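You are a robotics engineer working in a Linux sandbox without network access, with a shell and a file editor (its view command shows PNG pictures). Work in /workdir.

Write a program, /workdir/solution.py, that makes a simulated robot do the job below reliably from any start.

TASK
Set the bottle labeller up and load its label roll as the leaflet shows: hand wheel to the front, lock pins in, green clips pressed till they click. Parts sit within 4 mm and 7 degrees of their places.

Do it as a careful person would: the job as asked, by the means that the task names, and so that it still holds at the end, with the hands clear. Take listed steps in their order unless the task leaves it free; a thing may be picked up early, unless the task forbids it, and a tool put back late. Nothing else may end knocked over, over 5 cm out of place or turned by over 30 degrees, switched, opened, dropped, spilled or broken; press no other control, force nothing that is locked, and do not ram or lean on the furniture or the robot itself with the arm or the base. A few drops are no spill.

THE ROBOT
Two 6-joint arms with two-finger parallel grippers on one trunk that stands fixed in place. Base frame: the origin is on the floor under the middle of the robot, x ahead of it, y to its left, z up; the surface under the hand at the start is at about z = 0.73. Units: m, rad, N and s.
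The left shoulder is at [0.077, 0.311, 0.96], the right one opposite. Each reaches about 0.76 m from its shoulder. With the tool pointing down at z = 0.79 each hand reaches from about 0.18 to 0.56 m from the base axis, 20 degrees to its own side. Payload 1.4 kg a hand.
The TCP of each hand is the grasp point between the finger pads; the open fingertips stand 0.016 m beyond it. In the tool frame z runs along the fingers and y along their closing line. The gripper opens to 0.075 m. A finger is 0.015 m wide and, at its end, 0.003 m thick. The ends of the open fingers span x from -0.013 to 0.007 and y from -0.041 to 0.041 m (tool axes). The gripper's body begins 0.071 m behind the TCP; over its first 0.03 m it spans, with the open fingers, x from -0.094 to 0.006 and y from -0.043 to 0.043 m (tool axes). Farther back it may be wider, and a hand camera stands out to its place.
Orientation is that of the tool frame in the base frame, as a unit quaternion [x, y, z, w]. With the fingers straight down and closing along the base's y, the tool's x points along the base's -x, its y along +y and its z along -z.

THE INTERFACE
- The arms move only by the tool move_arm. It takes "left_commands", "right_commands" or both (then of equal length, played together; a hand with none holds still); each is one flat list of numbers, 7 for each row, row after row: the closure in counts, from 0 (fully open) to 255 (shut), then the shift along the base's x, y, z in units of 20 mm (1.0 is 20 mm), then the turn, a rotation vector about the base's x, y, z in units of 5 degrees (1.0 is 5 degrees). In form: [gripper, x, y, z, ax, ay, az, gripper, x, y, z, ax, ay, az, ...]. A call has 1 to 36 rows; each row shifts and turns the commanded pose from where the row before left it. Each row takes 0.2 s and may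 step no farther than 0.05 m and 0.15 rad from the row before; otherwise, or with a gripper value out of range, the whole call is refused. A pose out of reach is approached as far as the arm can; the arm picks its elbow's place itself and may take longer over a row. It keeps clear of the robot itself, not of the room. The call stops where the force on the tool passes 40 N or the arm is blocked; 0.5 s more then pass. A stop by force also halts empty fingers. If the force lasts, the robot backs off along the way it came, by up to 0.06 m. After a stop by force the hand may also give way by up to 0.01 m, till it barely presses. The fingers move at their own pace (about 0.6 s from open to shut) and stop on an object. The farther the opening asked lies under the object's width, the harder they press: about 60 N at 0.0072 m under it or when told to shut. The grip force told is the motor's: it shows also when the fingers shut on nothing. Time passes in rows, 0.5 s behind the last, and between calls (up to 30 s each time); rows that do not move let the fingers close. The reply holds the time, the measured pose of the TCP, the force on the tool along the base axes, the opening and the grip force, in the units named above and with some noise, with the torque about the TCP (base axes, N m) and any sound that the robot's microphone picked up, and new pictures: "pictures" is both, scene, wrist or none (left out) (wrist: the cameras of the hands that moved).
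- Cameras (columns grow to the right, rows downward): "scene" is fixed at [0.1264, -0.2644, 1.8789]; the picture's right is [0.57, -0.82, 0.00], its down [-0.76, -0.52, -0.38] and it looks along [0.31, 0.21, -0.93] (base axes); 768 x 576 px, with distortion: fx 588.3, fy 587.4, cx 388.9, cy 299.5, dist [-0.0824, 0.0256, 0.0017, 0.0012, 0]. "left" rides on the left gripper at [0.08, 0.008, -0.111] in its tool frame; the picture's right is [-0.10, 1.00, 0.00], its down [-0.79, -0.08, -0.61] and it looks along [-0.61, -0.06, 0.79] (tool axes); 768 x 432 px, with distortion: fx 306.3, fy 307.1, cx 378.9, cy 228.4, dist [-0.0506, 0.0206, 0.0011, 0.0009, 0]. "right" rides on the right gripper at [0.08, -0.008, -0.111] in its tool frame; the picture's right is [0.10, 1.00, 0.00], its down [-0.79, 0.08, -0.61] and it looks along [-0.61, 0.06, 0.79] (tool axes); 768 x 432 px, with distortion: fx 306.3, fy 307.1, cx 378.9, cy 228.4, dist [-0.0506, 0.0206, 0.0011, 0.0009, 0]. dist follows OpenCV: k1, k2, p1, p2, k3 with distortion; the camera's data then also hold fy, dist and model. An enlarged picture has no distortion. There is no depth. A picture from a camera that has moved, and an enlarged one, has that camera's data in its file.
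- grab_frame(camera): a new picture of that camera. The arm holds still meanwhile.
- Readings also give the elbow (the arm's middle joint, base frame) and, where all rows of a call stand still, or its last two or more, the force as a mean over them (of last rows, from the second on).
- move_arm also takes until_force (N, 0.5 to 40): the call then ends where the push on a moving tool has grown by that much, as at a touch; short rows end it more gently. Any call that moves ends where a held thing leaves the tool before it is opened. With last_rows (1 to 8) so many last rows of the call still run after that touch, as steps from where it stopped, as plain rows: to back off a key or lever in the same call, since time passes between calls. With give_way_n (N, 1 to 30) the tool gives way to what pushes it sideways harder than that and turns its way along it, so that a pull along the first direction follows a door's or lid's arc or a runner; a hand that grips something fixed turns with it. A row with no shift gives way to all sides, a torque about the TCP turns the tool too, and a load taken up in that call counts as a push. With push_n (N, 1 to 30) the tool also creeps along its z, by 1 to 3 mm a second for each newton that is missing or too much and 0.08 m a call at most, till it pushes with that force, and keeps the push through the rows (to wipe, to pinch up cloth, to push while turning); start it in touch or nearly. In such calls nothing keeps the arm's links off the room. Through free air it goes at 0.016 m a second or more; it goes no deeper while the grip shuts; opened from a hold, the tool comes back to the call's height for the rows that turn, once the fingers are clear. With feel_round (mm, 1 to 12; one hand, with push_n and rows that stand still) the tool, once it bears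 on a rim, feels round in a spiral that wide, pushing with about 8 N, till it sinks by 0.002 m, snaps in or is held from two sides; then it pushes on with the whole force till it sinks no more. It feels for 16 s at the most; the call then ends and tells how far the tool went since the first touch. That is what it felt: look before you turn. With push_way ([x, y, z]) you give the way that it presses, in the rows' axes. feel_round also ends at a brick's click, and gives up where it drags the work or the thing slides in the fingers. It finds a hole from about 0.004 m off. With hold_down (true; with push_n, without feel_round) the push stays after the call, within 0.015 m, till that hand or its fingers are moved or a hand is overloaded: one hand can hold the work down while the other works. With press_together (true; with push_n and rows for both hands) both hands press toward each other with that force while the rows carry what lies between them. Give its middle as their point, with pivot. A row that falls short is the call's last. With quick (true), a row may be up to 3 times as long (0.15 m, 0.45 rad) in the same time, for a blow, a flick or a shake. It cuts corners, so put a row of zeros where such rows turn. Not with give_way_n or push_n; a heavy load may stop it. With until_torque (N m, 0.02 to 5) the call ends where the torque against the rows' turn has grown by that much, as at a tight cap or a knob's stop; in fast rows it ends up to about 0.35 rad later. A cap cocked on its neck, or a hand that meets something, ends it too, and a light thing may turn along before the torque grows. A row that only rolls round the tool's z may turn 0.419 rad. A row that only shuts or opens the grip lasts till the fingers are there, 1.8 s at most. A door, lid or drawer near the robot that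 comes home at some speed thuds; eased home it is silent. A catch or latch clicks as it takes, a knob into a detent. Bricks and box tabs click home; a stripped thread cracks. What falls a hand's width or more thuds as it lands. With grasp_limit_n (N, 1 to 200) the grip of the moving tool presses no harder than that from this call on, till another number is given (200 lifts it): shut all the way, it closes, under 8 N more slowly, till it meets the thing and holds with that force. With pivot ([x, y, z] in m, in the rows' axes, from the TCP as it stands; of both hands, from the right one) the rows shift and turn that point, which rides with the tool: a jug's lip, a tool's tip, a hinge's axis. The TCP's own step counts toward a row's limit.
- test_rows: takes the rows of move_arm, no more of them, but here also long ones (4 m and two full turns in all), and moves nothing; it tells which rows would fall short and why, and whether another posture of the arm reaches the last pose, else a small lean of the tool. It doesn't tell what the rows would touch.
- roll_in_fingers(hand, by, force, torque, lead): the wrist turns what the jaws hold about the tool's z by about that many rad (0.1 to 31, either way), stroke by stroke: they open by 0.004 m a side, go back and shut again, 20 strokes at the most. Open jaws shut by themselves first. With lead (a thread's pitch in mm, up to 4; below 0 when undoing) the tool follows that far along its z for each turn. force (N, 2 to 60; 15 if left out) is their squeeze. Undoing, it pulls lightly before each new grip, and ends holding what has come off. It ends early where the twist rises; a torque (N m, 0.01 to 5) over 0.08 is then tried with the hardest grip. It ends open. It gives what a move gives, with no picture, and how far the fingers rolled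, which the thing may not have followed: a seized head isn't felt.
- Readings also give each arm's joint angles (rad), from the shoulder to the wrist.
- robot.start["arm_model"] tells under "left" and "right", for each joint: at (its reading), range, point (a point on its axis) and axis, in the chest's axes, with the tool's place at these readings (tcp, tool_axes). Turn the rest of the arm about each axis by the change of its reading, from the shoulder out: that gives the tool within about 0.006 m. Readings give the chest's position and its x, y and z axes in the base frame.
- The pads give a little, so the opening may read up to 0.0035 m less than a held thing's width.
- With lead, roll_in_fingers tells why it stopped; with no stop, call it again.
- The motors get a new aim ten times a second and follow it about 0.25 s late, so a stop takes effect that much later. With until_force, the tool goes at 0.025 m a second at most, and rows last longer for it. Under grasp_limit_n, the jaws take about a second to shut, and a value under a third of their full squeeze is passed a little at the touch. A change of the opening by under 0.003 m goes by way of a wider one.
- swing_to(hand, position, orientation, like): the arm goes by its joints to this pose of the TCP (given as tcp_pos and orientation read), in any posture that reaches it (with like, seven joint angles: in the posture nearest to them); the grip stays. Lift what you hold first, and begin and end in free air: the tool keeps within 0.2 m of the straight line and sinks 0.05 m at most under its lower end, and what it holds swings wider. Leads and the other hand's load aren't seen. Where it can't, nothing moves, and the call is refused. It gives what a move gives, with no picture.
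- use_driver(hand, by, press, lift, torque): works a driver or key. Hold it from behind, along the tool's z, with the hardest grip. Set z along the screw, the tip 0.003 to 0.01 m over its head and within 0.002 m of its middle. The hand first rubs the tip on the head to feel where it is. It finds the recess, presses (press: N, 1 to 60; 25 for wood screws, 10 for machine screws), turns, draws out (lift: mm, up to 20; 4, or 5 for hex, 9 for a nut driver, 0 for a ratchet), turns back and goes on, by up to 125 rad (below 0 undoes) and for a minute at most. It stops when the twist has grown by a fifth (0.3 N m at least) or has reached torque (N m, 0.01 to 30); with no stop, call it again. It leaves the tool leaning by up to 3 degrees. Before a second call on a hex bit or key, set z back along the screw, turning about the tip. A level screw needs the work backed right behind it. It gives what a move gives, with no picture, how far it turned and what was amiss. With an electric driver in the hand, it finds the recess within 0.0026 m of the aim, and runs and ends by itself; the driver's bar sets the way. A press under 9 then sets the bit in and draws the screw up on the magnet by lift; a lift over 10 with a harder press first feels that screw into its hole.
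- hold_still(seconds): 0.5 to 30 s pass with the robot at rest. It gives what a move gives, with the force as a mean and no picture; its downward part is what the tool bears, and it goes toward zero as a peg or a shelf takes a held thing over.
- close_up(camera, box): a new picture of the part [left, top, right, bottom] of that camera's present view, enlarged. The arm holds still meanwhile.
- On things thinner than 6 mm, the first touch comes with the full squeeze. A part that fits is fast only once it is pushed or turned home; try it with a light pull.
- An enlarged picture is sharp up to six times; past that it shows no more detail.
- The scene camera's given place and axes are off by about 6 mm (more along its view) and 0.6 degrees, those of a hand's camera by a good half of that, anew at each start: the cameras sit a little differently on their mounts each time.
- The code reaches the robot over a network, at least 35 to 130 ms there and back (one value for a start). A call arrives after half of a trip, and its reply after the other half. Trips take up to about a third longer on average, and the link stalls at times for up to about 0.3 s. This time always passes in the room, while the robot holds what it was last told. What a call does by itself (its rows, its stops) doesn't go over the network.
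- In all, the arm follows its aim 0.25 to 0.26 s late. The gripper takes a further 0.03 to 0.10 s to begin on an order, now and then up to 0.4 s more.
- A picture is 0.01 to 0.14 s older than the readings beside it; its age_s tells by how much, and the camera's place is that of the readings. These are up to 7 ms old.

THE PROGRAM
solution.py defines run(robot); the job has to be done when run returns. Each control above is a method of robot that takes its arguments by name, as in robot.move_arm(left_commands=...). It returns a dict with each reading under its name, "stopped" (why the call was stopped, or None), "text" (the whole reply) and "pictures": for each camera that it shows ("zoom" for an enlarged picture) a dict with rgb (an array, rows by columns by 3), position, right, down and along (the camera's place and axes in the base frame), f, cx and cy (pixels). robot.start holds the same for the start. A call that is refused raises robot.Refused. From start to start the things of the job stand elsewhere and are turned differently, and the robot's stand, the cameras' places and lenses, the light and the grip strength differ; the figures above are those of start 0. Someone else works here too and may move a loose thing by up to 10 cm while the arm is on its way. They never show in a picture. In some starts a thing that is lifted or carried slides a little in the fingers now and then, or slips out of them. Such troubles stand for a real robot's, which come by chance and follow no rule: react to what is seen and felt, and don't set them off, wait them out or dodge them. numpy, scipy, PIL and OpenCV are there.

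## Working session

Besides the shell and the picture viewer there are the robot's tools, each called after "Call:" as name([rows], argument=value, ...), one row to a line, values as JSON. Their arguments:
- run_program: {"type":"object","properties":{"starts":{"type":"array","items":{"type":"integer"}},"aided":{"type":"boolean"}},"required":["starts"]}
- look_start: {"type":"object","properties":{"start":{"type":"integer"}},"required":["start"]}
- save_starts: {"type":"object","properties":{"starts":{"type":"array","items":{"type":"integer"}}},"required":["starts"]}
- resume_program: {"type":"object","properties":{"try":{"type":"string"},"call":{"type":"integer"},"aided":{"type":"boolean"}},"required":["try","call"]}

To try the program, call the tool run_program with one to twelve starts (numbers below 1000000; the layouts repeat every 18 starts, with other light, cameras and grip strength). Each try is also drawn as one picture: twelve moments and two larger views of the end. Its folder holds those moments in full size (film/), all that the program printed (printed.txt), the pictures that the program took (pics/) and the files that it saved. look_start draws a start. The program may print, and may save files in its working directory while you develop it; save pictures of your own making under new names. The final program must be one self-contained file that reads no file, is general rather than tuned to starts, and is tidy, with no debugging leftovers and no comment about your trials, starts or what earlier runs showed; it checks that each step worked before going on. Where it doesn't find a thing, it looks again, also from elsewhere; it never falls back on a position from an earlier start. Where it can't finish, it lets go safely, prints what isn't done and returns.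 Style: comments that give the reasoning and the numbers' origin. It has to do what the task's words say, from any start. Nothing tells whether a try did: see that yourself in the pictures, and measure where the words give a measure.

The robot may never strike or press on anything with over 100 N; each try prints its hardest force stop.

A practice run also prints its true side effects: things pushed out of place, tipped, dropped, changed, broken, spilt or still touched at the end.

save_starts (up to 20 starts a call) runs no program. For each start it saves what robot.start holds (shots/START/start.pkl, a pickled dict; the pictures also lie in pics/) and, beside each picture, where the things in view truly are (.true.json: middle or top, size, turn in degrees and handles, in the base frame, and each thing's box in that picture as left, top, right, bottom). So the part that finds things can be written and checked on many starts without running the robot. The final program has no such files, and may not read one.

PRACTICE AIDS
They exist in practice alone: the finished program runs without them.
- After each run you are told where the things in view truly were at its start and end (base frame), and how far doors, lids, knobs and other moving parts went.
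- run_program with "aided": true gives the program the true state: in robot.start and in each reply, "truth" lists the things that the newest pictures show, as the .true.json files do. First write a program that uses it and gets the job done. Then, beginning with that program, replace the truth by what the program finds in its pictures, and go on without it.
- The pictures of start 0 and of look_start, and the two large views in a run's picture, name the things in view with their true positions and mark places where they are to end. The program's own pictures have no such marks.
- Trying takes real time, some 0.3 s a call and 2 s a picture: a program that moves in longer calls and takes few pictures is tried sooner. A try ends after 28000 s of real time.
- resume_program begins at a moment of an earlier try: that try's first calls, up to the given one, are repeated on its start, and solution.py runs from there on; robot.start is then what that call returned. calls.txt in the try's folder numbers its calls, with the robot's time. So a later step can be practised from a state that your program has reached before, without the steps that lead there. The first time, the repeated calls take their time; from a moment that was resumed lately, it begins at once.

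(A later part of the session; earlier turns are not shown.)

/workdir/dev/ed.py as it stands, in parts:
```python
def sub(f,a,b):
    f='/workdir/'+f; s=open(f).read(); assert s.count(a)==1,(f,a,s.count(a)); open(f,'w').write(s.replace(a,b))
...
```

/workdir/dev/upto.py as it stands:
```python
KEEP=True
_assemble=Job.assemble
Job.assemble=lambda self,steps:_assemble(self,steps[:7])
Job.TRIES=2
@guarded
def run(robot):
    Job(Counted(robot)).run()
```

```bash
cd /workdir && cat src/60_hand.py
```

```text
# ---------------------------------------------------------------------------------------------
# Hands: where the tool truly is, what its camera sees, and where it may go
# ---------------------------------------------------------------------------------------------

def retreat(tools):
    """The way up from a grip: it slants back with the hand, which spares reach."""
    return unit(EZ - tools[..., :3, 2])


class Drift:
    """How the tool's true pose differs from the read one: a Gaussian process over the postures. Its sizes
    are those of the robot's description, some millimetres and 2 to 6 degrees, most of it round the tool's z."""
    REACH = np.array([0.6, 0.5, 0.5, 0.6, 0.6, 1.5])        # rad over which the error changes

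    def __init__(self, chain):
        self.chain = chain
        self.postures, self.errors, self.noises = [], [], []

    def _kernel(self, a, b):
        def factors(postures):
            # A shift of the whole arm, a shift in the tool's frame, and turns about the joints' axes.
            T, J = self.chain.forward(postures)
            F = np.zeros((len(T), 6, 12))
            F[:, :3, :3], F[:, :3, 3:6] = 8 * MM * np.eye(3), 3 * MM * T[:, :3, :3]
            F[:, 3:, 6:] = J[:, 3:] * np.array([1, 1, 1, 2, 2.5, 5]) * DEG
            return F.reshape(-1, 12)
        apart = (((np.array(a)[:, None] - np.array(b)) / self.REACH) ** 2).sum(2)
        return (factors(a) @ factors(b).T + np.kron(np.exp(-0.5 * apart), spread(5, 1.2))
                + np.kron(np.exp(-20 * apart), spread(0.7, 0.2)))

    def add(self, q, error, noise):
        """An error seen at a posture; the last forty are kept."""
        self.postures, self.errors, self.noises = (old[-39:] + [new] for old, new in zip(
            (self.postures, self.errors, self.noises), (q, error, noise)))
        # Load and play change the error between visits, so the newest look counts the most.
        stale = [noise + min(age, 6) * spread(0.4, 0.1) for age, noise in enumerate(self.noises[::-1])][::-1]
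        self.inverse = np.linalg.inv(self._kernel(self.postures, self.postures) + block_diag(*stale))

    def at(self, q):
        """The error and its covariance."""
        prior = self._kernel([q], [q])
        if not self.postures:
            return np.zeros(6), prior
        link = self._kernel([q], self.postures)
        gain = link @ self.inverse
        return gain @ np.ravel(self.errors), prior - gain @ link.T


class Hand(Arm):
    """Its pose is reckoned from its camera; the fingers and what they hold are measured in the pictures."""

    def __init__(self, robot, side, bench):
        super().__init__(robot, side)
        self.bench = bench
        self.mount = inv(self.T) @ Picture(robot.start['pictures'][side]).given
        self.drift = Drift(self.chain)
        self.fingers = np.eye(4)                # in the tool's frame
        self.fingers_known = False
        self.held = None
        self.hold, self.grip = None, None       # the part in the tool's frame; the fingers as meant in the part's
        self.unladen, self.taken_at = None, None        # the sag and the tool's pose when the part was gripped

    def play(self, aims):
        """After every move: if the fingers have closed well past a held part's width, it is gone."""
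        done = super().play(aims)
        if self.held and self.gap < max(self.held.kind.width - 8 * MM, 1.5 * MM):
            thing, self.held = self.held, None
            self.bench.lose(thing)
            raise Mishap('the %s slipped out of the fingers' % thing.kind.name)
        return done

    def tool(self, q=None):
        """The tool's true pose, as far as it is known."""
        q = self.q if q is None else q
        return moved(self.chain.forward(q)[0], self.drift.at(q)[0])

    def posture(self, tool, seed=None):
        """The reading at which the tool truly has this pose, and its room within the joint limits."""
        q, room = self.chain.inverse(tool, seed)
        for _ in range(2):
            q, room = self.chain.inverse(moved(tool, -self.drift.at(q)[0]), q)
        return q, room

    def view(self, zoom=None):
        """A picture, and an enlarged one of the middle of these points."""
        wide = Picture(self.call('grab_frame', camera=self.side)['pictures'][self.side])
        camera, pictures = self.tool() @ self.mount, [wide]
        if zoom is not None:        # up to five times, which is still sharp
            pixels = wide.project(apply(inv(camera), zoom))
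            half = wide.size / 2 * np.clip(np.max((np.ptp(pixels, axis=0) + 70) / wide.size), 0.2, 0.6)
            middle = np.clip((pixels.min(0) + pixels.max(0)) / 2, half, wide.size - half)
            box = np.r_[middle - half, middle + half].astype(int).tolist()
            pictures.append(Picture(self.call('close_up', camera=self.side, box=box)['pictures']['zoom']))
        riders = [Body(finger_shape(self.gap / MM), inv(self.mount) @ self.fingers, 1 * MM)]
        if self.held:
            riders.append(Body(self.held.shape, inv(self.mount) @ self.hold, 2 * MM))
        return View(pictures, camera, riders)

    def find_fingers(self, view):
        """The camera sits a few mm off its given place, which the open fingers in its picture reveal."""
        alone = View(view.pictures, self.mount)
        doubt = spread(1, 0.1) if self.fingers_known else spread(4, 0.35)
        motion, _, share, _ = alone.fit([Body(view.riders[0].shape, self.fingers)], doubt, pivot=self.mount[:3, 3])
        note('fingers', share, apply(motion @ self.fingers, (0, 0, 0)) / MM)
        if share > 0.5:
            self.fingers, self.fingers_known = motion @ self.fingers, True
            view.riders[0].T = inv(self.mount) @ self.fingers

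    def bearings(self, view, landmarks):
        """Fit the landmarks to learn where the camera truly is."""
        others = self.bench.bodies([*landmarks, self.held])
        tool = self.tool()
        doubt = 2 * self.drift.at(self.q)[1] + spread(1.5, 0.4)
        motion, covariance, share, count = view.fit(landmarks, doubt, others, tool[:3, 3])
        note('bearings', share, count, difference(inv(motion) @ tool, tool) / np.repeat([MM, DEG], 3))
        if share < 0.58 or count < 60:      # a little under a fair share: the landmarks have faint edges
            return False
        self.drift.add(self.q, difference(inv(motion) @ tool, self.T), covariance + spread(0.05, 0.02))
        view.camera = self.tool() @ self.mount
        return True

    def squared(self, hold):
        """The pads square a part up and centre it; along them and round their closing line it stays as it is."""
        slip = difference(inv(self.fingers) @ hold @ self.grip, np.eye(4)) * (1, 0, 1, 0, 1, 0)
        return self.fingers @ twist(slip, np.zeros(3)) @ inv(self.grip)

    def find_held(self, view, doubt):
        """Fit what the fingers hold; the doubt is in its own axes. Long edges match in more than one pose, so the
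        part is taken to lie as before unless it matches clearly better: a slide costs a third of the matches."""
        tool = view.camera @ inv(self.mount)
        alone = View(view.pictures, self.mount, view.riders[:1])
        others = [Body(body.shape, inv(tool) @ body.T, 1.5 * MM) for body in self.bench.bodies([self.held])]
        B = np.kron(np.eye(2), self.hold[:3, :3])
        # It is square to the camera but for the error of that one's mount, which is less than a picture's.
        square, near = self.squared(self.hold), B @ narrowed(doubt, spread((50, 0.4, 50), (0.4, 50, 0.4))) @ B.T
        far = spread((6, 1.5, 6), (3, 12, 3))       # along the pads and round their closing line
        best = 0, self.hold
        for fit, hold, covariance, handicap, enough in ((alone.refine, square, near, 0, 1),
                                                        (alone.fit, square, near, 0.05, 0.95),
                                                        (alone.fit, self.fingers @ inv(self.grip), far, 0.1, 0.75)):
            if best[0] < enough:
                motion, _, share, _ = fit([Body(self.held.shape, hold)], covariance, others, apply(self.fingers, PAD))
                note('held', handicap, share, B.T @ difference(motion @ hold, self.hold) / np.repeat([MM, DEG], 3))
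                best = max(best, (share - handicap, motion @ hold), key=lambda row: row[0])
        if best[0] < 0.42:
            snap(view, [self.held.at(tool @ self.hold)], self.bench)
            raise Mishap('the %s is not seen in the fingers' % self.held.kind.name)
        self.hold = best[1]
        view.riders[1].T = inv(self.mount) @ self.hold

    def find_parts(self, view, kinds):
        """Look for the missing parts of these kinds, and check each find in an enlarged picture."""
        bench = self.bench
        for kind in (kind for kind in bench.missing() if kind in kinds):
            for thing in (Thing(kind, T) for T in bench.candidates(view, kind)):
                if kind not in bench.missing() or bench.overlaps(thing) or view.seen(thing, bench.bodies()) < 0.45:
                    continue
                close = self.view(box_of(kind.shape, thing.T))
                match = bench.inspect(close, thing, spread((4, 4, 2.5), 3), least=0.7)
                tinted = [close.tint(thing, bench.bodies(), colour) > share for colour, share in kind.tints.items()]
                # If the edges match very well, one of a part's colours will do: the others may face away.
                if match and (all(tinted) or match > 0.88 and any(tinted)) and not bench.overlaps(thing):
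                    note('FOUND', kind.name, thing.T[:3, 3] / MM, is_true(thing))
                    bench.things.append(thing)

    def let_go(self):
        """Mostly there is little room to open. On a shaft there is more, and the leaving fingers would drag
        along whatever they brush."""
        clearance = 14 * MM if self.bench.seat.threads(self.tool() @ self.hold) else 3 * MM
        thing, self.held, self.sag = self.held, None, self.unladen
        self.closure = self.closure_for(thing.kind.width + 2 * clearance)
        self.relax(3)
        self.back_off(40 * MM)

    def back_off(self, distance):
        self.glide(shifted(self.tool(), distance * retreat(self.tool())))

    def glide(self, tool, step=6 * MM):
        """In a straight line and slowly, as near to things."""
        start = self.tool()
        way = difference(tool, start)
        count = int(max(np.linalg.norm(way[:3]) / step, np.linalg.norm(way[3:]) / (6 * step))) + 1
        end = self.chain.forward(self.posture(tool, self.q)[0])[0]
        way = difference(end, self.T)
        self.follow(self.chain.inverse([moved(self.T, way * (k + 1) / count) for k in range(count)], self.q)[0])

    def travel(self, tool):
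        """By the joints to a pose, at the lowest height that clears whatever is in the way."""
        target = self.posture(tool)[0]
        if (np.linalg.norm(difference(self.tool(target), tool) * Chain.LEVER) > 0.03
                or self.bench.spare(tool[None] @ self.fingers, self.gap, [self.held])[0] < -0.015):
            raise Mishap('the %s hand can\'t get to where it should be' % self.side)
        points, needed = hand_points(round(self.gap / MM))
        if self.held:
            load = apply(self.hold, self.held.shape.corners[::3])
            points, needed = np.vstack([points, load]), np.r_[needed, np.full(len(load), 3 * MM)]
        ends = np.array([self.q, target])
        tools = self.chain.forward(ends)[0]
        best = None
        for height in TABLE + np.array([0, 0.1, 0.13, 0.16, 0.19, 0.22]):
            stops = [ends[0], *(self._raised(q, height) for q in ends), ends[1]]
            path = np.vstack([self._stretch(a, b) for a, b in zip(stops, stops[1:])])
            poses = np.array([self.tool(q) for q in path])
            spare = (self.bench.room(apply_each(poses, points), [self.held], 0.04) - needed).min(1)
            # Fast moves cut corners by up to 2 cm; near the ends there may be less room than that.
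            away = np.min([np.linalg.norm(poses[:, :3, 3] - T[:3, 3], axis=1) for T in tools], axis=0)
            lack = np.max(np.minimum(0.025, 0.5 * away) - spare)
            if best is None or lack < best[0]:
                best = lack, path
            if lack <= 0:
                break
        self.follow(best[1])

    def _raised(self, q, height):
        """The posture with the tool at least this high, drawn in as far as the elbow needs it."""
        T = self.chain.forward(q)[0]
        inward = unit((self.chain.point[0] - T[:3, 3]) * (1, 1, 0))
        rise = max(height - T[2, 3], 0)
        postures, room = self.chain.inverse([shifted(T, rise * (EZ + k * inward)) for k in np.linspace(0, 1, 6)], q)
        return postures[np.argmax((room > 0) & (postures[:, 2] >= min(q[2], Chain.EASY) - 0.05))]

    def _stretch(self, start, end):
        """Postures on the line between two, a row apart at about half the top speed."""
        speed = self.chain.forward(np.linspace(start, end, 5))[1] @ (end - start)
        count = int(np.max(np.linalg.norm(speed.reshape(-1, 2, 3), axis=2) / (0.025, 0.1)) + 0.99)
        return np.linspace(start, end, count + 1)[1:] if count else np.array([end])
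```

```bash
cd /workdir && cat src/80_work.py
```

```text
# ---------------------------------------------------------------------------------------------
# Taking a part and fitting it
# ---------------------------------------------------------------------------------------------

def sight(hand, thing, doubt, neighbours=False):
    """Look at a lying part and correct its pose. What is no longer there is struck off and looked for."""
    bench = hand.bench
    view = hand.view(box_of(thing.shape, thing.T))
    hand.find_fingers(view)
    if hand.bearings(view, bench.landmarks()):
        bench.follow_boards(view)
    elif not hand.bearings(view, [thing]):
        doubt = doubt + hand.drift.at(hand.q)[1]
    there = bench.inspect(view, thing, doubt)
    snap(view, [thing], bench)
    if not there:
        bench.lose(thing)
    for other in list(bench.things) if neighbours else ():
        if other is not thing and not other.fitted and np.linalg.norm(other.T[:3, 3] - thing.T[:3, 3]) < 0.12:
            if bench.inspect(view, other, spread(3, 2), least=0.5, seen=0.7, in_passing=True) == 0:
                bench.lose(other)
                hand.find_parts(view, [other.kind])
    if not there:
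        hand.find_parts(view, [thing.kind])
        raise Mishap('the %s is not where it was' % thing.kind.name)


def over(hand, thing, grip, height):
    """The tool's pose so far back from a grip."""
    tool = thing.T @ grip @ inv(hand.fingers)
    return shifted(tool, height * retreat(tool))


def approach(hand, thing, seat):
    """Bring the open fingers over the part, for a grip that suits the seat. Returns that grip."""
    kind = thing.kind

    def go(height):
        cost, T, grip = plan(hand, thing, seat)
        if not np.isfinite(cost):
            raise Mishap('the %s lies so that it can\'t be taken for its place' % kind.name)
        note('plan', cost, np.arctan2(grip[0, 2], -grip[2, 2]) / DEG)
        thing.T = T
        hand.travel(over(hand, thing, grip, height))
        return grip

    hand.closure = hand.closure_for(kind.width + 2 * kind.clearance)
    go(LOOKOUT)
    sight(hand, thing, spread(6, 4), neighbours=True)
    for _ in range(3):      # a closer look may call for another grip
        grip = go(HOVER)
        sight(hand, thing, spread(2.5, 2))
        if np.linalg.norm(difference(hand.tool(), over(hand, thing, grip, HOVER)) * Chain.LEVER) < 0.02:
            return grip
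    raise Mishap('the %s looks different each time' % kind.name)


def take(hand, thing, grip):
    """Grip the part and lift it, unless it is on its shaft already."""
    kind = thing.kind

    def close_in(height, bounds):
        tool = over(hand, thing, grip, height)
        hand.glide(tool)
        hand.settle(hand.posture(tool, hand.q)[0], spread_at(tool, apply(tool, PAD), bounds, 1, thing.T[:3, :3]))
        note('close in', difference(hand.tool(), tool) / np.repeat([MM, DEG], 3))
        miss = np.linalg.norm(apply(hand.tool(), PAD) - apply(tool, PAD))
        if miss > 7 * MM:       # half a finger's width
            raise Mishap('the fingers did not get round the %s' % kind.name)
        return miss

    hand.bench.misses.append(thing.T @ grip)        # unless it succeeds
    close_in(HOVER, (3, 1.2, 6))
    if close_in(0, (1.8, 1.2, 1.2)) > 2.3 * MM:
        # A finger may have landed on a holder beside the part. Less open, it slips in between.
        hand.open_to(kind.width + 2 * MM)
        close_in(0, (1.8, 2, 1.2))
    hold = inv(hand.tool()) @ thing.T
    hand.open_to(0, 4)
    note('gap', hand.gap / MM, hand.reply[hand.side + '_gripper_force'])
    if not -4 * MM < hand.gap - kind.width < 2 * MM:        # the pads give by up to 3.5 mm
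        hand.open_to(kind.width + 2 * kind.clearance)
        raise Mishap('the fingers missed the %s' % kind.name)
    hand.bench.misses.pop()
    hand.held, hand.grip = thing, grip
    hand.hold = hand.squared(hold)
    hand.unladen, hand.taken_at = hand.sag.copy(), hand.tool()
    if not hand.bench.seat.threads(thing.T):
        hand.glide(shifted(hand.tool(), kind.lift * EZ))
        hand.back_off(35 * MM)
    view = hand.view(box_of(thing.shape, hand.tool() @ hand.hold))
    # The peel plate is seen edge on, so that farther forward and higher up look alike. Its height was known.
    hand.find_held(view, spread((4, 1, 0.7), (1, 0.3, 1)) if kind is PEEL else spread(2, (3, 1.5, 3)))
    snap(view, [thing.at(view.camera @ inv(hand.mount) @ hand.hold)], hand.bench)


def put_back(hand):
    """Lay a part down where it was taken. If it can't be guided there by sight, let it go just above."""
    thing = hand.held
    try:
        Fitting(hand, resting_place(thing.kind, thing.T)).run()
    except Mishap:
        if hand.held:
            hand.travel(shifted(hand.taken_at, (thing.kind.lift + 20 * MM) * EZ))
            hand.glide(shifted(hand.taken_at, 6 * MM * EZ))
            hand.let_go()


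class Fitting:
    """The moves that bring a held part into its seat."""

    def __init__(self, hand, seat):
        self.hand, self.seat, self.thing = hand, seat, hand.held
        self.axes = seat.goal[:3, :3]

    def tool(self, stage):
        """The tool's pose that holds the part at this stage."""
        hand, T = self.hand, self.seat.at(*stage)
        return upright(self.thing.kind, T, T @ hand.grip @ inv(hand.fingers) @ hand.hold) @ inv(hand.hold)

    def posture(self, stage):
        return self.hand.posture(self.tool(stage), self.hand.q)[0]

    def nose(self):
        """The middle of the part's leading end."""
        return apply(self.hand.tool() @ self.hand.hold, self.thing.shape.half * (self.axes.T @ self.seat.way))

    def offset(self):
        """From the goal to the part, in the goal's axes."""
        T = self.hand.tool() @ self.hand.hold
        return np.kron(np.eye(2), self.axes.T) @ difference(T, upright(self.thing.kind, self.seat.goal, T))

    def short(self):
        """How many mm the part has yet to go."""
        return -self.offset()[:3] @ self.axes.T @ self.seat.way / MM

    def report(self, what):
        note(what, self.offset() / np.repeat([MM, DEG], 3))

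    def look(self, doubt):
        """At the held part, and at what it is to go to."""
        hand, thing, bench = self.hand, self.thing, self.hand.bench
        here, there = hand.tool() @ hand.hold, self.seat.at(*self.seat.mouth)
        view = hand.view(np.vstack([box_of(thing.shape, here), box_of(thing.shape, there)]))
        if thing.kind is PEEL:      # if it has slid since it was lifted, then downward and not lengthwise
            doubt = narrowed(doubt, spread((0.5, 50, 50), 50))
        hand.find_held(view, doubt)
        hand.bearings(view, bench.labeller() if self.seat.final else bench.landmarks())
        snap(view, [thing.at(view.camera @ inv(hand.mount) @ hand.hold)], hand.bench)
        check(hand, hand.tool() @ hand.hold, thing.kind)

    def line_up(self):
        """Come to rest just before the mouth. If the way is down, then on the arc along which the shoulder
        alone swings the part in. The bounds are what the chamfers, 1.5 mm at the notches and 3 mm at the
        shafts, leave once the errors of sight are taken off."""
        hand, seat = self.hand, self.seat
        for turn in range(4):
            self.look(spread(2.5, 3) if turn == 0 else spread(0.7, 0.7))
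            if self.seat.downward:
                swing = np.eye(6)[1] / -hand.J[2, 1]
                bounds = spread_at(hand.tool(), self.nose(), (0.7, 0.8, 0.8), (1, 1.5, 0.45), self.axes)
                bounds += np.outer(hand.J @ swing, hand.J @ swing) * (2 * MM) ** 2
                target = self.posture(seat.mouth) - 5 * MM * swing
            else:
                bounds = spread_at(hand.tool(), self.nose(), (2.5, 1.2, 1.2), (3, 1.2, 1), self.axes)
                target = self.posture((seat.mouth[0] + 5, 0, 0))
            miss = hand.J @ (target - hand.q)
            self.report('line up')
            if miss @ np.linalg.solve(bounds, miss) < (2 if seat.final else 12):
                break
            hand.settle(target, bounds)

    def engage(self):
        """Only the shoulder moves, in small steps, so that the other joints stay as they were set."""
        hand = self.hand
        aim = hand.q + hand.sag
        aim[1] += hand.BAND[1]
        for _ in range(10):
            if self.short() < self.seat.mouth[0] - 2.5 or (aim - hand.q - hand.sag)[1] > hand.BAND[1] + 0.025:
                break
            aim[1] += 0.007         # about 3 mm at the hand
            hand.play([aim])
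        self.report('engaged')

    def shove(self, stage, force, rows=4, drag=np.zeros(3)):
        """To a stage, 3 mm a row, pushing with so many newtons."""
        hand = self.hand
        end = self.posture(stage)
        rows = max(int(np.linalg.norm(hand.J[:3] @ (end - hand.q)) / (3 * MM)), rows)
        hand.shove(np.linspace(hand.q, end, rows), force * self.seat.way + drag, self.nose())
        self.report('shoved %.0f %.0f %.0f %.1f' % (*stage, force))

    def advance(self, stage):
        """Go on in short shoves, so that the force stays low if the part is blocked. Did it get there?"""
        stuck, step = 0, 8
        for _ in range(12):
            before = self.short()
            if before < stage[0] + 1 or stuck == 2:
                break
            self.shove((max(before - step, stage[0]), *stage[1:]), 1.5 + 1.5 * stuck)
            stuck = stuck + 1 if before - self.short() < 2 else 0
            step = 8 if stuck or self.seat.downward else 25
        return self.short() < stage[0] + self.seat.slack

    def slide(self, behind, tip):
        """Sideways under a light push, so that the part drops in where it can. Friction holds the soft wrist
        back by 5 mm for each newton, so what is missing is made up for by more drag."""
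        level, drag = self.short(), np.zeros(3)
        side = np.sign(behind * MM - self.offset()[0])
        for _ in range(5):
            self.shove((max(level - 2, 0), behind, tip), 0.5, 8, drag)
            miss = (np.array([behind, 0, 0]) - self.offset()[:3] / MM) * (1, 1, 0)
            if side * miss[0] < 2 or self.short() < level - 2.5:
                break
            drag += self.axes @ np.clip(miss / 4, -1.5, 1.5)

    def push(self):
        """From the mouth to the goal; if the part is blocked, feel for the way to either side."""
        seat = self.seat
        _, behind, tip = seat.mouth
        if seat.stroke:
            self.advance((seat.stroke[0], behind, tip))
            self.slide(seat.stroke[1], tip)
        for side in (-1, 1, 0):
            if self.advance((0, 0, 0)) or not seat.sweep * side:
                break
            self.slide(seat.sweep * side, 0)
        if seat.final and self.short() < seat.slack + 1.5:
            # The links give by 2 mm before the readings show it, so push on a little.
            self.shove((max(self.short() - 3, -2), 0, 0), 4 if seat.kind is CLIP else 2)
        self.hand.relax()

    def seated(self):
        """Is it deep enough, and no farther aside than the rocking plates and the soft wrist let it be?"""
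        self.look(spread(1.5, 3))
        self.report('seen')
        aside = np.linalg.norm(np.cross(self.offset()[:3] / MM, self.axes.T @ self.seat.way))
        allowed = 10 if not self.seat.final else 6.5 if self.seat.kind is CLIP else 4.5
        return aside < allowed and self.short() < self.seat.slack + 1.5

    def withdraw(self):
        self.hand.glide(shifted(self.hand.tool(), min(self.short() - self.seat.clear[0], 0) * MM * self.seat.way))

    def attempt(self):
        """Bring the part in, or else back out again."""
        hand, seated = self.hand, False
        hand.glide(self.tool(self.seat.clear))
        try:
            self.line_up()
            if self.seat.downward:
                self.engage()
            self.push()
            seated = hand.snapped or self.seated()
        finally:
            if hand.held and not seated:
                self.withdraw()
        return seated

    def run(self):
        """Carry the part there, bring it in, let go and look at where it has stayed."""
        hand, seat, thing = self.hand, self.seat, self.thing
        if seat.threads(hand.tool() @ hand.hold):
            self.push()
        else:
            hand.travel(self.tool((seat.clear[0] + 15, *seat.clear[1:])))
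            self.look(spread(3.5, 3))       # on the way it may have slid in the fingers
            if not any(self.attempt() for _ in range(5)):
                raise Mishap('the %s does not go in' % thing.kind.name)
        hand.let_go()
        thing.T = seat.goal
        sight(hand, thing, spread(3, 3))
        note('FINAL', seat.name, difference(thing.T, upright(thing.kind, seat.goal, thing.T)) / np.repeat([MM, DEG], 3))


def confirm(hand, thing, seat):
    """Check that a part sits in its place. The fingers that hold a clip meet the plate before it snaps, so it
    is pressed afterwards; until it has snapped it stands a millimetre proud."""
    for _ in range(3 if thing.kind is CLIP else 0):
        if seat.holds(thing) and not hand.snapped:
            press(hand, thing)
    proud = thing.kind is CLIP and (thing.T - seat.goal)[2, 3] > 0.5 * MM
    if not hand.snapped and (proud or not seat.holds(thing)):
        raise Mishap('the %s did not stay in its place' % thing.kind.name)
    thing.T, thing.fitted = seat.goal, True


def press(hand, thing):
    """Press a part home from above with the shut fingertips, till it snaps. The hand keeps the lean that was
    planned for holding the part there, so the place is within easy reach."""
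    axes, R = hand.bench.base.T[:3, :3], hand.tool()[:3, :3]
    tip = apply(hand.fingers, TIP + TIP_WIDTH / 2 * EX)        # the lowest corner of a hand that leans forward
    top = apply(thing.T, (0, 0, thing.shape.middle[2] + thing.shape.half[2]))

    def above(height):
        return pose(top + height * EZ - R @ tip, R)

    hand.closure = 255
    hand.glide(above(22 * MM))
    hand.bearings(hand.view(box_of(thing.shape, thing.T)), hand.bench.labeller())
    hand.glide(above(5 * MM))
    hand.settle(hand.posture(above(5 * MM), hand.q)[0], spread_at(above(0), top, (1.2, 3, 2), 3, axes))
    for force in (1.5, 4, 8, 14):       # a clip that sits squarely snaps at about 3 N
        hand.shove(np.linspace(hand.q, hand.posture(above(-1 * MM), hand.q)[0], 4), -force * EZ, top, shake=0)
        note('press', force, hand.reply[hand.side + '_force'], (apply(hand.tool(), tip) - top) / MM)
        if hand.snapped:
            break
    hand.play(np.linspace(hand.aim, hand.q + hand.sag, 4))
    hand.glide(above(30 * MM))
    sight(hand, thing, spread(2.5, 3))
    note('PRESSED', hand.snapped, thing.T[:3, 3] / MM)
```

```bash
cd /workdir && cat src/90_job.py; diff -r dev/src_038 src; grep -n "\.grip\b" -r src dev/aid.py dev/full.py dev/upto.py
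```

```text
# ---------------------------------------------------------------------------------------------
# The job
# ---------------------------------------------------------------------------------------------

class Job:
    """The steps in their order, and what to do when one goes wrong."""
    # Places to look at the table from: x, y toward the hand's own side, and the lean in degrees. The
    # first is also where a hand waits. The later ones see behind what hides things from the first two.
    LOOKOUTS = ((0.27, 0.4, 19), (0.27, 0.14, 19), (0.3, 0.28, 3), (0.42, 0.42, 12), (0.4, 0.16, 15), (0.38, 0.02, 15),
                (0.3, 0.58, 15))
    TRIES = 10       # for each step

    def __init__(self, robot):
        self.bench = Bench()
        self.hands = [Hand(robot, side, self.bench) for side in ('right', 'left')]
        self.busy = None        # the hand that is not at its waiting place

    def go(self, hand, lookout):
        """From 23 cm up, a picture takes in a whole board."""
        x, y, lean = lookout
        hand.travel(pose((x, y if hand.side == 'left' else -y, TABLE + 0.23), rot(-EY * lean * DEG) @ DOWN))

    def use(self, hand):
        """Only one hand works at a time."""
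        if self.busy not in (None, hand):
            self.go(self.busy, self.LOOKOUTS[0])
        self.busy = hand

    def views(self, hands):
        """From one lookout after the other."""
        for lookouts in (self.LOOKOUTS[:2], self.LOOKOUTS[2:]):
            for hand in hands:
                self.use(hand)
                hand.closure = 0
                for lookout in lookouts:
                    self.go(hand, lookout)
                    yield hand, hand.view()

    def find_labeller(self):
        """Each hand's camera is off by some degrees. The labeller stands level on the table, at the place
        for which those errors are the likeliest."""
        shape, sightings = base_shape(), []
        rests = [pose(rotation=rot(EZ * yaw * DEG)) for yaw in range(-24, 25, 6)]
        for hand, view in self.views(self.hands):
            seen = view.locate(shape, rests, grid((0.35, 0.7), (-0.3, 0.3), 0.012), spread((12, 12, 20), 4), blur=7)
            if seen is not None:
                sightings.append((hand, hand.q, hand.T, inv(seen) @ hand.T))
            if len(sightings) >= 4:
                break
        if len(sightings) < 2:
            raise Mishap('the labeller was not found')

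        def base(place):
            return pose((*place[:2], TABLE), rot(EZ * place[2]))

        def errors(place):
            return np.concatenate([np.linalg.solve(np.linalg.cholesky(hand.drift.at(q)[1]),
                                                   difference(base(place) @ tool, read))
                                   for hand, q, read, tool in sightings])

        self.bench.base = Body(shape, base(least_squares(errors, (0.5, 0, 0)).x))
        note('BASE', self.bench.base.T[:3, 3] / MM, rotvec(self.bench.base.T[:3, :3]) / DEG)
        for hand, q, read, tool in sightings:
            hand.drift.add(q, difference(self.bench.base.T @ tool, read), spread(1.5, 0.3))

    def search(self, kinds):
        """Look round until the boards and all parts of these kinds are found."""
        bench = self.bench
        for hand, view in self.views(sorted(self.hands, key=lambda hand: hand is not self.busy)):
            if hand.bearings(view, bench.landmarks()):
                bench.find_boards(view)
                hand.find_parts(view, kinds)
            if not bench.missing_boards() and not set(kinds) & set(bench.missing()):
                break

    def loose(self, kind):
        return [thing for thing in self.bench.things if thing.kind is kind and not thing.fitted]

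    def choose(self, seat, things):
        """The hand and the part for which the step is the easiest, and its cost."""
        best = np.inf, None, None
        for hand in sorted(self.hands, key=lambda hand: abs(hand.chain.point[0, 1] - seat.goal[1, 3])):
            for thing in things:
                # The hand looks and reaches in from the front, so the part in front goes first.
                extra = 20 * (thing.T[0, 3] - min(other.T[0, 3] for other in things)) + 0.5 * (hand is not self.busy)
                cost = plan(hand, thing, seat, best[0] - extra)[0] + extra
                best = min(best, (cost, hand, thing), key=lambda way: way[0])
        return best

    def detour(self, seat, thing):
        """A free place where a part can be laid down turned, to be taken anew."""
        kind, ways = thing.kind, []
        for spot in self.bench.free_spots(thing):
            places = [resting_place(kind, shifted(kind.rest(up, yaw), spot))
                      for up in kind.lays for yaw in range(0, 30 if up is kind.axis else 360, 30)]
            places = [place for place in places if self.bench.has_room(thing, place.goal)]
            ways += zip(detours(self.hands, thing, seat, places), places) if places else []
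            if any(cost < 4 * DETOUR for cost, _ in ways):
                break
        for cost, place in sorted(ways, key=lambda way: way[0])[:5]:
            first, hand, _ = self.choose(place, [thing])
            if np.isfinite(cost + first):
                return cost, hand, thing, place
        return np.inf, None, None, None

    def route(self, seat):
        """Which hand takes which part where. A part for which no grip suits its seat makes a detour."""
        things = self.loose(seat.kind)
        # Of two alike, the one that is in the seat or has fallen onto the labeller would hinder the other.
        things = ([thing for thing in things if seat.contains(thing.T)]
                  or [thing for thing in things if self.bench.lies_on(thing, self.bench.base)] or things)
        way = *self.choose(seat, things), seat
        if way[0] > 3 * DETOUR and not any(seat.threads(thing.T) for thing in things):
            way = min(way, *(self.detour(seat, thing) for thing in things), key=lambda way: way[0])
        note('route', seat.name, way[0], way[1] and way[1].side, way[3] and way[3].name)
        if not np.isfinite(way[0]):
            for thing in things:        # it may have been seen wrongly, so it is looked for again
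                self.bench.lose(thing)
            raise Mishap('the %s lies so that no hand can take it' % seat.kind.name)
        return way[1:]

    def recover(self):
        """Get clear of whatever the hand is at, and lay back what it holds."""
        hand = self.busy
        if hand.held and self.bench.seat.threads(hand.tool() @ hand.hold):
            hand.held.T = hand.tool() @ hand.hold
            hand.let_go()
        elif hand.T[2, 3] < TABLE + 0.15:
            hand.back_off(30 * MM)
        if hand.held:
            put_back(hand)

    def attempt(self, name, step):
        """Try a step until it says that it is done, and set things right after each mishap."""
        troubled = False
        for _ in range(self.TRIES):
            try:
                if troubled:
                    self.recover()
                troubled = False
                if step():
                    return True
            except Mishap as mishap:
                print('%s: %s' % (name, mishap))
                note('MISHAP', name, mishap)
                checkpoint('m_' + name, self)
                troubled = True
        return False

    def survey(self):
        for hand in self.hands:
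            self.busy = hand
            self.go(hand, self.LOOKOUTS[0])
        self.find_labeller()
        self.search(KINDS)
        return True

    def bring(self, hand, thing, place):
        """A part that turns out to be in its place already is left alone."""
        self.use(hand)
        grip = approach(hand, thing, place)
        if not place.holds(thing):
            take(hand, thing, grip)
            checkpoint('t_' + place.name, self)
            Fitting(hand, place).run()

    def make_way(self, seat, later):
        """What lies close to the labeller may be out of reach once the seat is filled. It is moved first."""
        bench, goals = self.bench, {step.kind: step for step in later[::-1] if step.kind is not seat.kind}
        for thing in list(bench.things):
            if thing.kind in goals and not thing.fitted and np.linalg.norm((thing.T - seat.goal)[:3, 3]) < 0.2:
                goal = goals[thing.kind]
                bench.things.append(Thing(seat.kind, seat.goal))
                then = self.choose(goal, [thing])[0]
                bench.things.pop()
                note('make way', seat.name, thing.kind.name, then)
                if then > DETOUR and then > self.choose(goal, [thing])[0] + DETOUR / 2:
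                    cost, *way = self.detour(goal, thing)
                    if np.isfinite(cost):
                        self.bring(*way)
        return True

    def fill(self, seat):
        """Returns whether the seat is filled; after a detour it isn't yet."""
        if seat.kind in self.bench.missing() or not self.loose(seat.kind):
            self.search([seat.kind])
        if not self.loose(seat.kind):
            raise Mishap('the %s was not found' % seat.kind.name)
        hand, thing, place = self.route(seat)
        self.bring(hand, thing, place)
        if place is seat:
            confirm(hand, thing, seat)
        return place is seat

    def leave(self):
        """End with the hands empty and clear."""
        if self.busy.held:
            self.recover()
        self.go(self.busy, self.LOOKOUTS[0])
        return True

    def run(self):
        if self.attempt('looking round', self.survey):
            checkpoint('survey', self)
            self.assemble(seats(self.bench.base.T))
        else:
            print('Nothing is done.')
        self.attempt('leaving', self.leave)

    def assemble(self, steps):
        for k, seat in enumerate(steps):
            self.bench.seat = seat
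            for hand in self.hands:
                hand.snapped = False
            self.attempt('making way', lambda: self.make_way(seat, steps[k + 1:]))
            if not self.attempt(seat.name, lambda: self.fill(seat)):
                print('Not done: %s.' % ', '.join(step.name for step in steps[k:]))
                break
            checkpoint('p_' + seat.name, self)


def run(robot):
    Job(robot).run()
diff -r dev/src_038/60_hand.py src/60_hand.py
121a122,126
>     def squared(self, hold):
>         """The pads square a part up and centre it; along them and round their closing line it stays as it is."""
>         slip = difference(inv(self.fingers) @ hold @ self.grip, np.eye(4)) * (1, 0, 1, 0, 1, 0)
>         return self.fingers @ twist(slip, np.zeros(3)) @ inv(self.grip)
> 
129c134,135
<         near = B @ narrowed(doubt, spread((50, 0.4, 50), 50)) @ B.T         # the pads keep it centred
---
>         # It is square to the camera but for the error of that one's mount, which is less than a picture's.
>         square, near = self.squared(self.hold), B @ narrowed(doubt, spread((50, 0.4, 50), (0.4, 50, 0.4))) @ B.T
132,133c138,139
<         for fit, hold, covariance, handicap, enough in ((alone.refine, self.hold, near, 0, 1),
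<                                                         (alone.fit, self.hold, near, 0.05, 0.95),
---
>         for fit, hold, covariance, handicap, enough in ((alone.refine, square, near, 0, 1),
>                                                         (alone.fit, square, near, 0.05, 0.95),
diff -r dev/src_038/80_work.py src/80_work.py
85,87c85,86
<     # The pads square the part up and centre it; along them it stays as it was.
<     slip = difference(inv(hand.fingers) @ hold @ grip, np.eye(4)) * (1, 0, 1, 0, 1, 0)
<     hand.held, hand.hold, hand.grip = thing, hand.fingers @ twist(slip, np.zeros(3)) @ inv(grip), grip
---
>     hand.held, hand.grip = thing, grip
>     hand.hold = hand.squared(hold)
src/60_hand.py:60:        self.hold, self.grip = None, None       # the part in the tool's frame; the fingers as meant in the part's
src/60_hand.py:124:        slip = difference(inv(self.fingers) @ hold @ self.grip, np.eye(4)) * (1, 0, 1, 0, 1, 0)
src/60_hand.py:125:        return self.fingers @ twist(slip, np.zeros(3)) @ inv(self.grip)
src/60_hand.py:140:                                                        (alone.fit, self.fingers @ inv(self.grip), far, 0.1, 0.75)):
src/80_work.py:85:    hand.held, hand.grip = thing, grip
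src/80_work.py:119:        return upright(self.thing.kind, T, T @ hand.grip @ inv(hand.fingers) @ hand.hold) @ inv(hand.hold)
```

```bash
cd /workdir && cat dev/aid.py dev/full.py dev/upto.py && PYTHONPATH=dev python3 - <<'E'
from ed import *
sub('src/60_hand.py', """        # It is square to the camera but for the error of that one's mount, which is less than a picture's.
""", """        # Across the pads the fingers tell its pose better than a picture does, to within the camera mount's error.
""")
E
python3 dev/strip.py /tmp/final.py; ./build.sh dev/aid.py dev/full.py
```

```text
# ===== dev aids =====
import pickle,sys,os,time,json,re
np.set_printoptions(precision=1,suppress=True,linewidth=220)
LOG=[]
def note(*a):
    if not LOG: LOG.append(open('log.txt','w'))
    print(*[f'{x:.2f}' if isinstance(x,(float,np.floating)) else x for x in a],flush=True,file=LOG[0])
NAMES={'side plate':PLATE,'white peel plate':PEEL,'black roller':BLACK_ROLLER,'orange drive roller':ORANGE_ROLLER,'yellow guide disc':DISC,'label roll':ROLL,'blue take-up spool':SPOOL,'red lock pin':PIN,'green axle clip':CLIP}
def true_bench(s):
    L=json.load(open('/workdir/dev/truth.json'))[str(s%18)]; b=Bench()
    for n,T in L:
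        T=np.array(T)
        if n=='labeller base': b.base=Body(base_shape(),T)
        elif 'board' in n: b.boards.append(Body(roller_board_shape() if n=='roller board' else reel_board_shape(),T))
        else: b.things.append(Thing(NAMES[n],T))
    return b
SNAP=[0]
def snap(view,bodies,bench,tag=''):
    p=view.pictures[-1]; img=(255*(p.rgb[:,:,::-1]/255.)**(1/1.3)).astype(np.uint8)
    v=View(view.pictures,view.camera,view.riders[:1])
    for B,O,col,vv in ((bench.landmarks(),[t for t in bench.things if not any(t.shape is b.shape and np.linalg.norm(t.T[:3,3]-b.T[:3,3])<.015 for b in bodies)]+bodies,(255,128,0),v),(bodies,bench.landmarks(),(0,255,255),v),([view.riders[0].at(view.camera@view.riders[0].T)],bodies,(255,0,255),View(view.pictures,view.camera)))[:3 if view.riders else 2]:
        try: m=vv._marks(p,B,np.eye(4),O,5,3000)
        except Exception: continue
        for u in m.pixel: cv2.circle(img,tuple(np.round(u*16).astype(int)),11,col,-1,cv2.LINE_AA,4)
    SNAP[0]+=1; cv2.imwrite(f's{SNAP[0]:03d}.jpg',img,[1,92]); note('  snap',SNAP[0])
    pickle.dump(([dict(rgb=q.rgb,focal=q.focal,centre=q.centre,dist=q.dist) for q in view.pictures],view.camera,[(b.T,) for b in bodies],[r.T for r in view.riders],[(t.kind.name,t.T,t.fitted) for t in bench.things],bench.base.T,view.riders[0].shape.half[1] if view.riders else None,[k.name for k in KINDS if bodies and k.shape is bodies[0].shape]),open(f's{SNAP[0]:03d}.pkl','wb')) if KEEP else None
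KEEP=False
class Counted:
    def __init__(s,r,n=0): s.r=r; s.n=n; s.start=r.start; s.Refused=r.Refused; s.t=0
    def __getattr__(s,k):
        f=getattr(s.r,k)
        def g(**a):
            s.n+=1; r=f(**a); s.t=r.get('t',s.t)
            if r.get('truth'): s.truth=r['truth']
            if r.get('stopped'): note('STOPPED',r['stopped'])
            if r.get('heard'): note('HEARD',repr(r['heard']))
            return r
        return g
def check(hand,T,kind):
    L=[np.array(t['centre']) for t in getattr(hand.robot,'truth',[]) if NAMES.get(t['name']) is kind]
    c=apply(T,kind.shape.middle*(kind is not PIN))
    if L: note('   truth-est',(min(L,key=lambda p:np.linalg.norm(p-c))-c)*1e3,'elbow %.2f'%hand.q[2])
def start_no(): return int(os.getcwd().split('start')[-1].split('_')[0])
class Pk(pickle.Pickler):
    def persistent_id(s,o):
        if isinstance(o,Counted): return ('robot',0)
        if isinstance(o,Kind): return ('kind',KINDS.index(o))
        if isinstance(o,Shape):
            L=[k.shape for k in KINDS]+[b[0] for b in BOARDS]
            return ('shape',[i for i,x in enumerate(L) if x is o][0]) if any(x is o for x in L) else ('base',0)
        if isinstance(o,type) and o.__name__ in ('Job','Hand','Bench','Body','Thing','Chain','Drift','Seat'): return ('class',o.__name__)
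        if isinstance(o,dict) and 'text' in o: return ('reply',0)
def checkpoint(name,job):
    robot=job.hands[0].robot; name=name.replace(' ','_'); note('== checkpoint',name,'call',robot.n,'t',robot.t,'cpu %.0f'%time.process_time(),time.strftime('%H:%M:%S'))
    Pk(open(f'cp_{robot.n}.pkl','wb')).dump(job)
def restore(run,n,robot):
    robot=Counted(robot,n)
    class U(pickle.Unpickler):
        def persistent_load(s,p):
            k,i=p
            return {'robot':lambda:robot,'kind':lambda:KINDS[i],'shape':lambda:([k.shape for k in KINDS]+[b[0] for b in BOARDS])[i],'base':base_shape,'class':lambda:globals()[i],'reply':lambda:robot.start}[k]()
    return U(open(f'/workdir/runs/{run}/cp_{n}.pkl','rb')).load()
def guarded(f):
    def g(robot):
        try: f(robot)
        except Exception:
            import traceback; note(traceback.format_exc()); print('CRASH')
    return g
def is_true(thing):
    if 'start' not in os.getcwd(): return ''
    d=min(np.linalg.norm(t.T[:3,3]-thing.T[:3,3]) for t in true_bench(start_no()).things if t.kind is thing.kind)
    return 'TRUE' if d<.03 else 'FALSE? %.0f'%(d*1e3)
def profiled(f):
    def g(robot):
        import cProfile
        p=cProfile.Profile(time.process_time); p.enable()
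        try: f(robot)
        finally: p.disable(); p.dump_stats('prof.out')
    return g
@guarded
@profiled
def run(robot):
    Job(Counted(robot)).run()
KEEP=True
_assemble=Job.assemble
Job.assemble=lambda self,steps:_assemble(self,steps[:7])
Job.TRIES=2
@guarded
def run(robot):
    Job(Counted(robot)).run()
undefined set()
2151 lines
```

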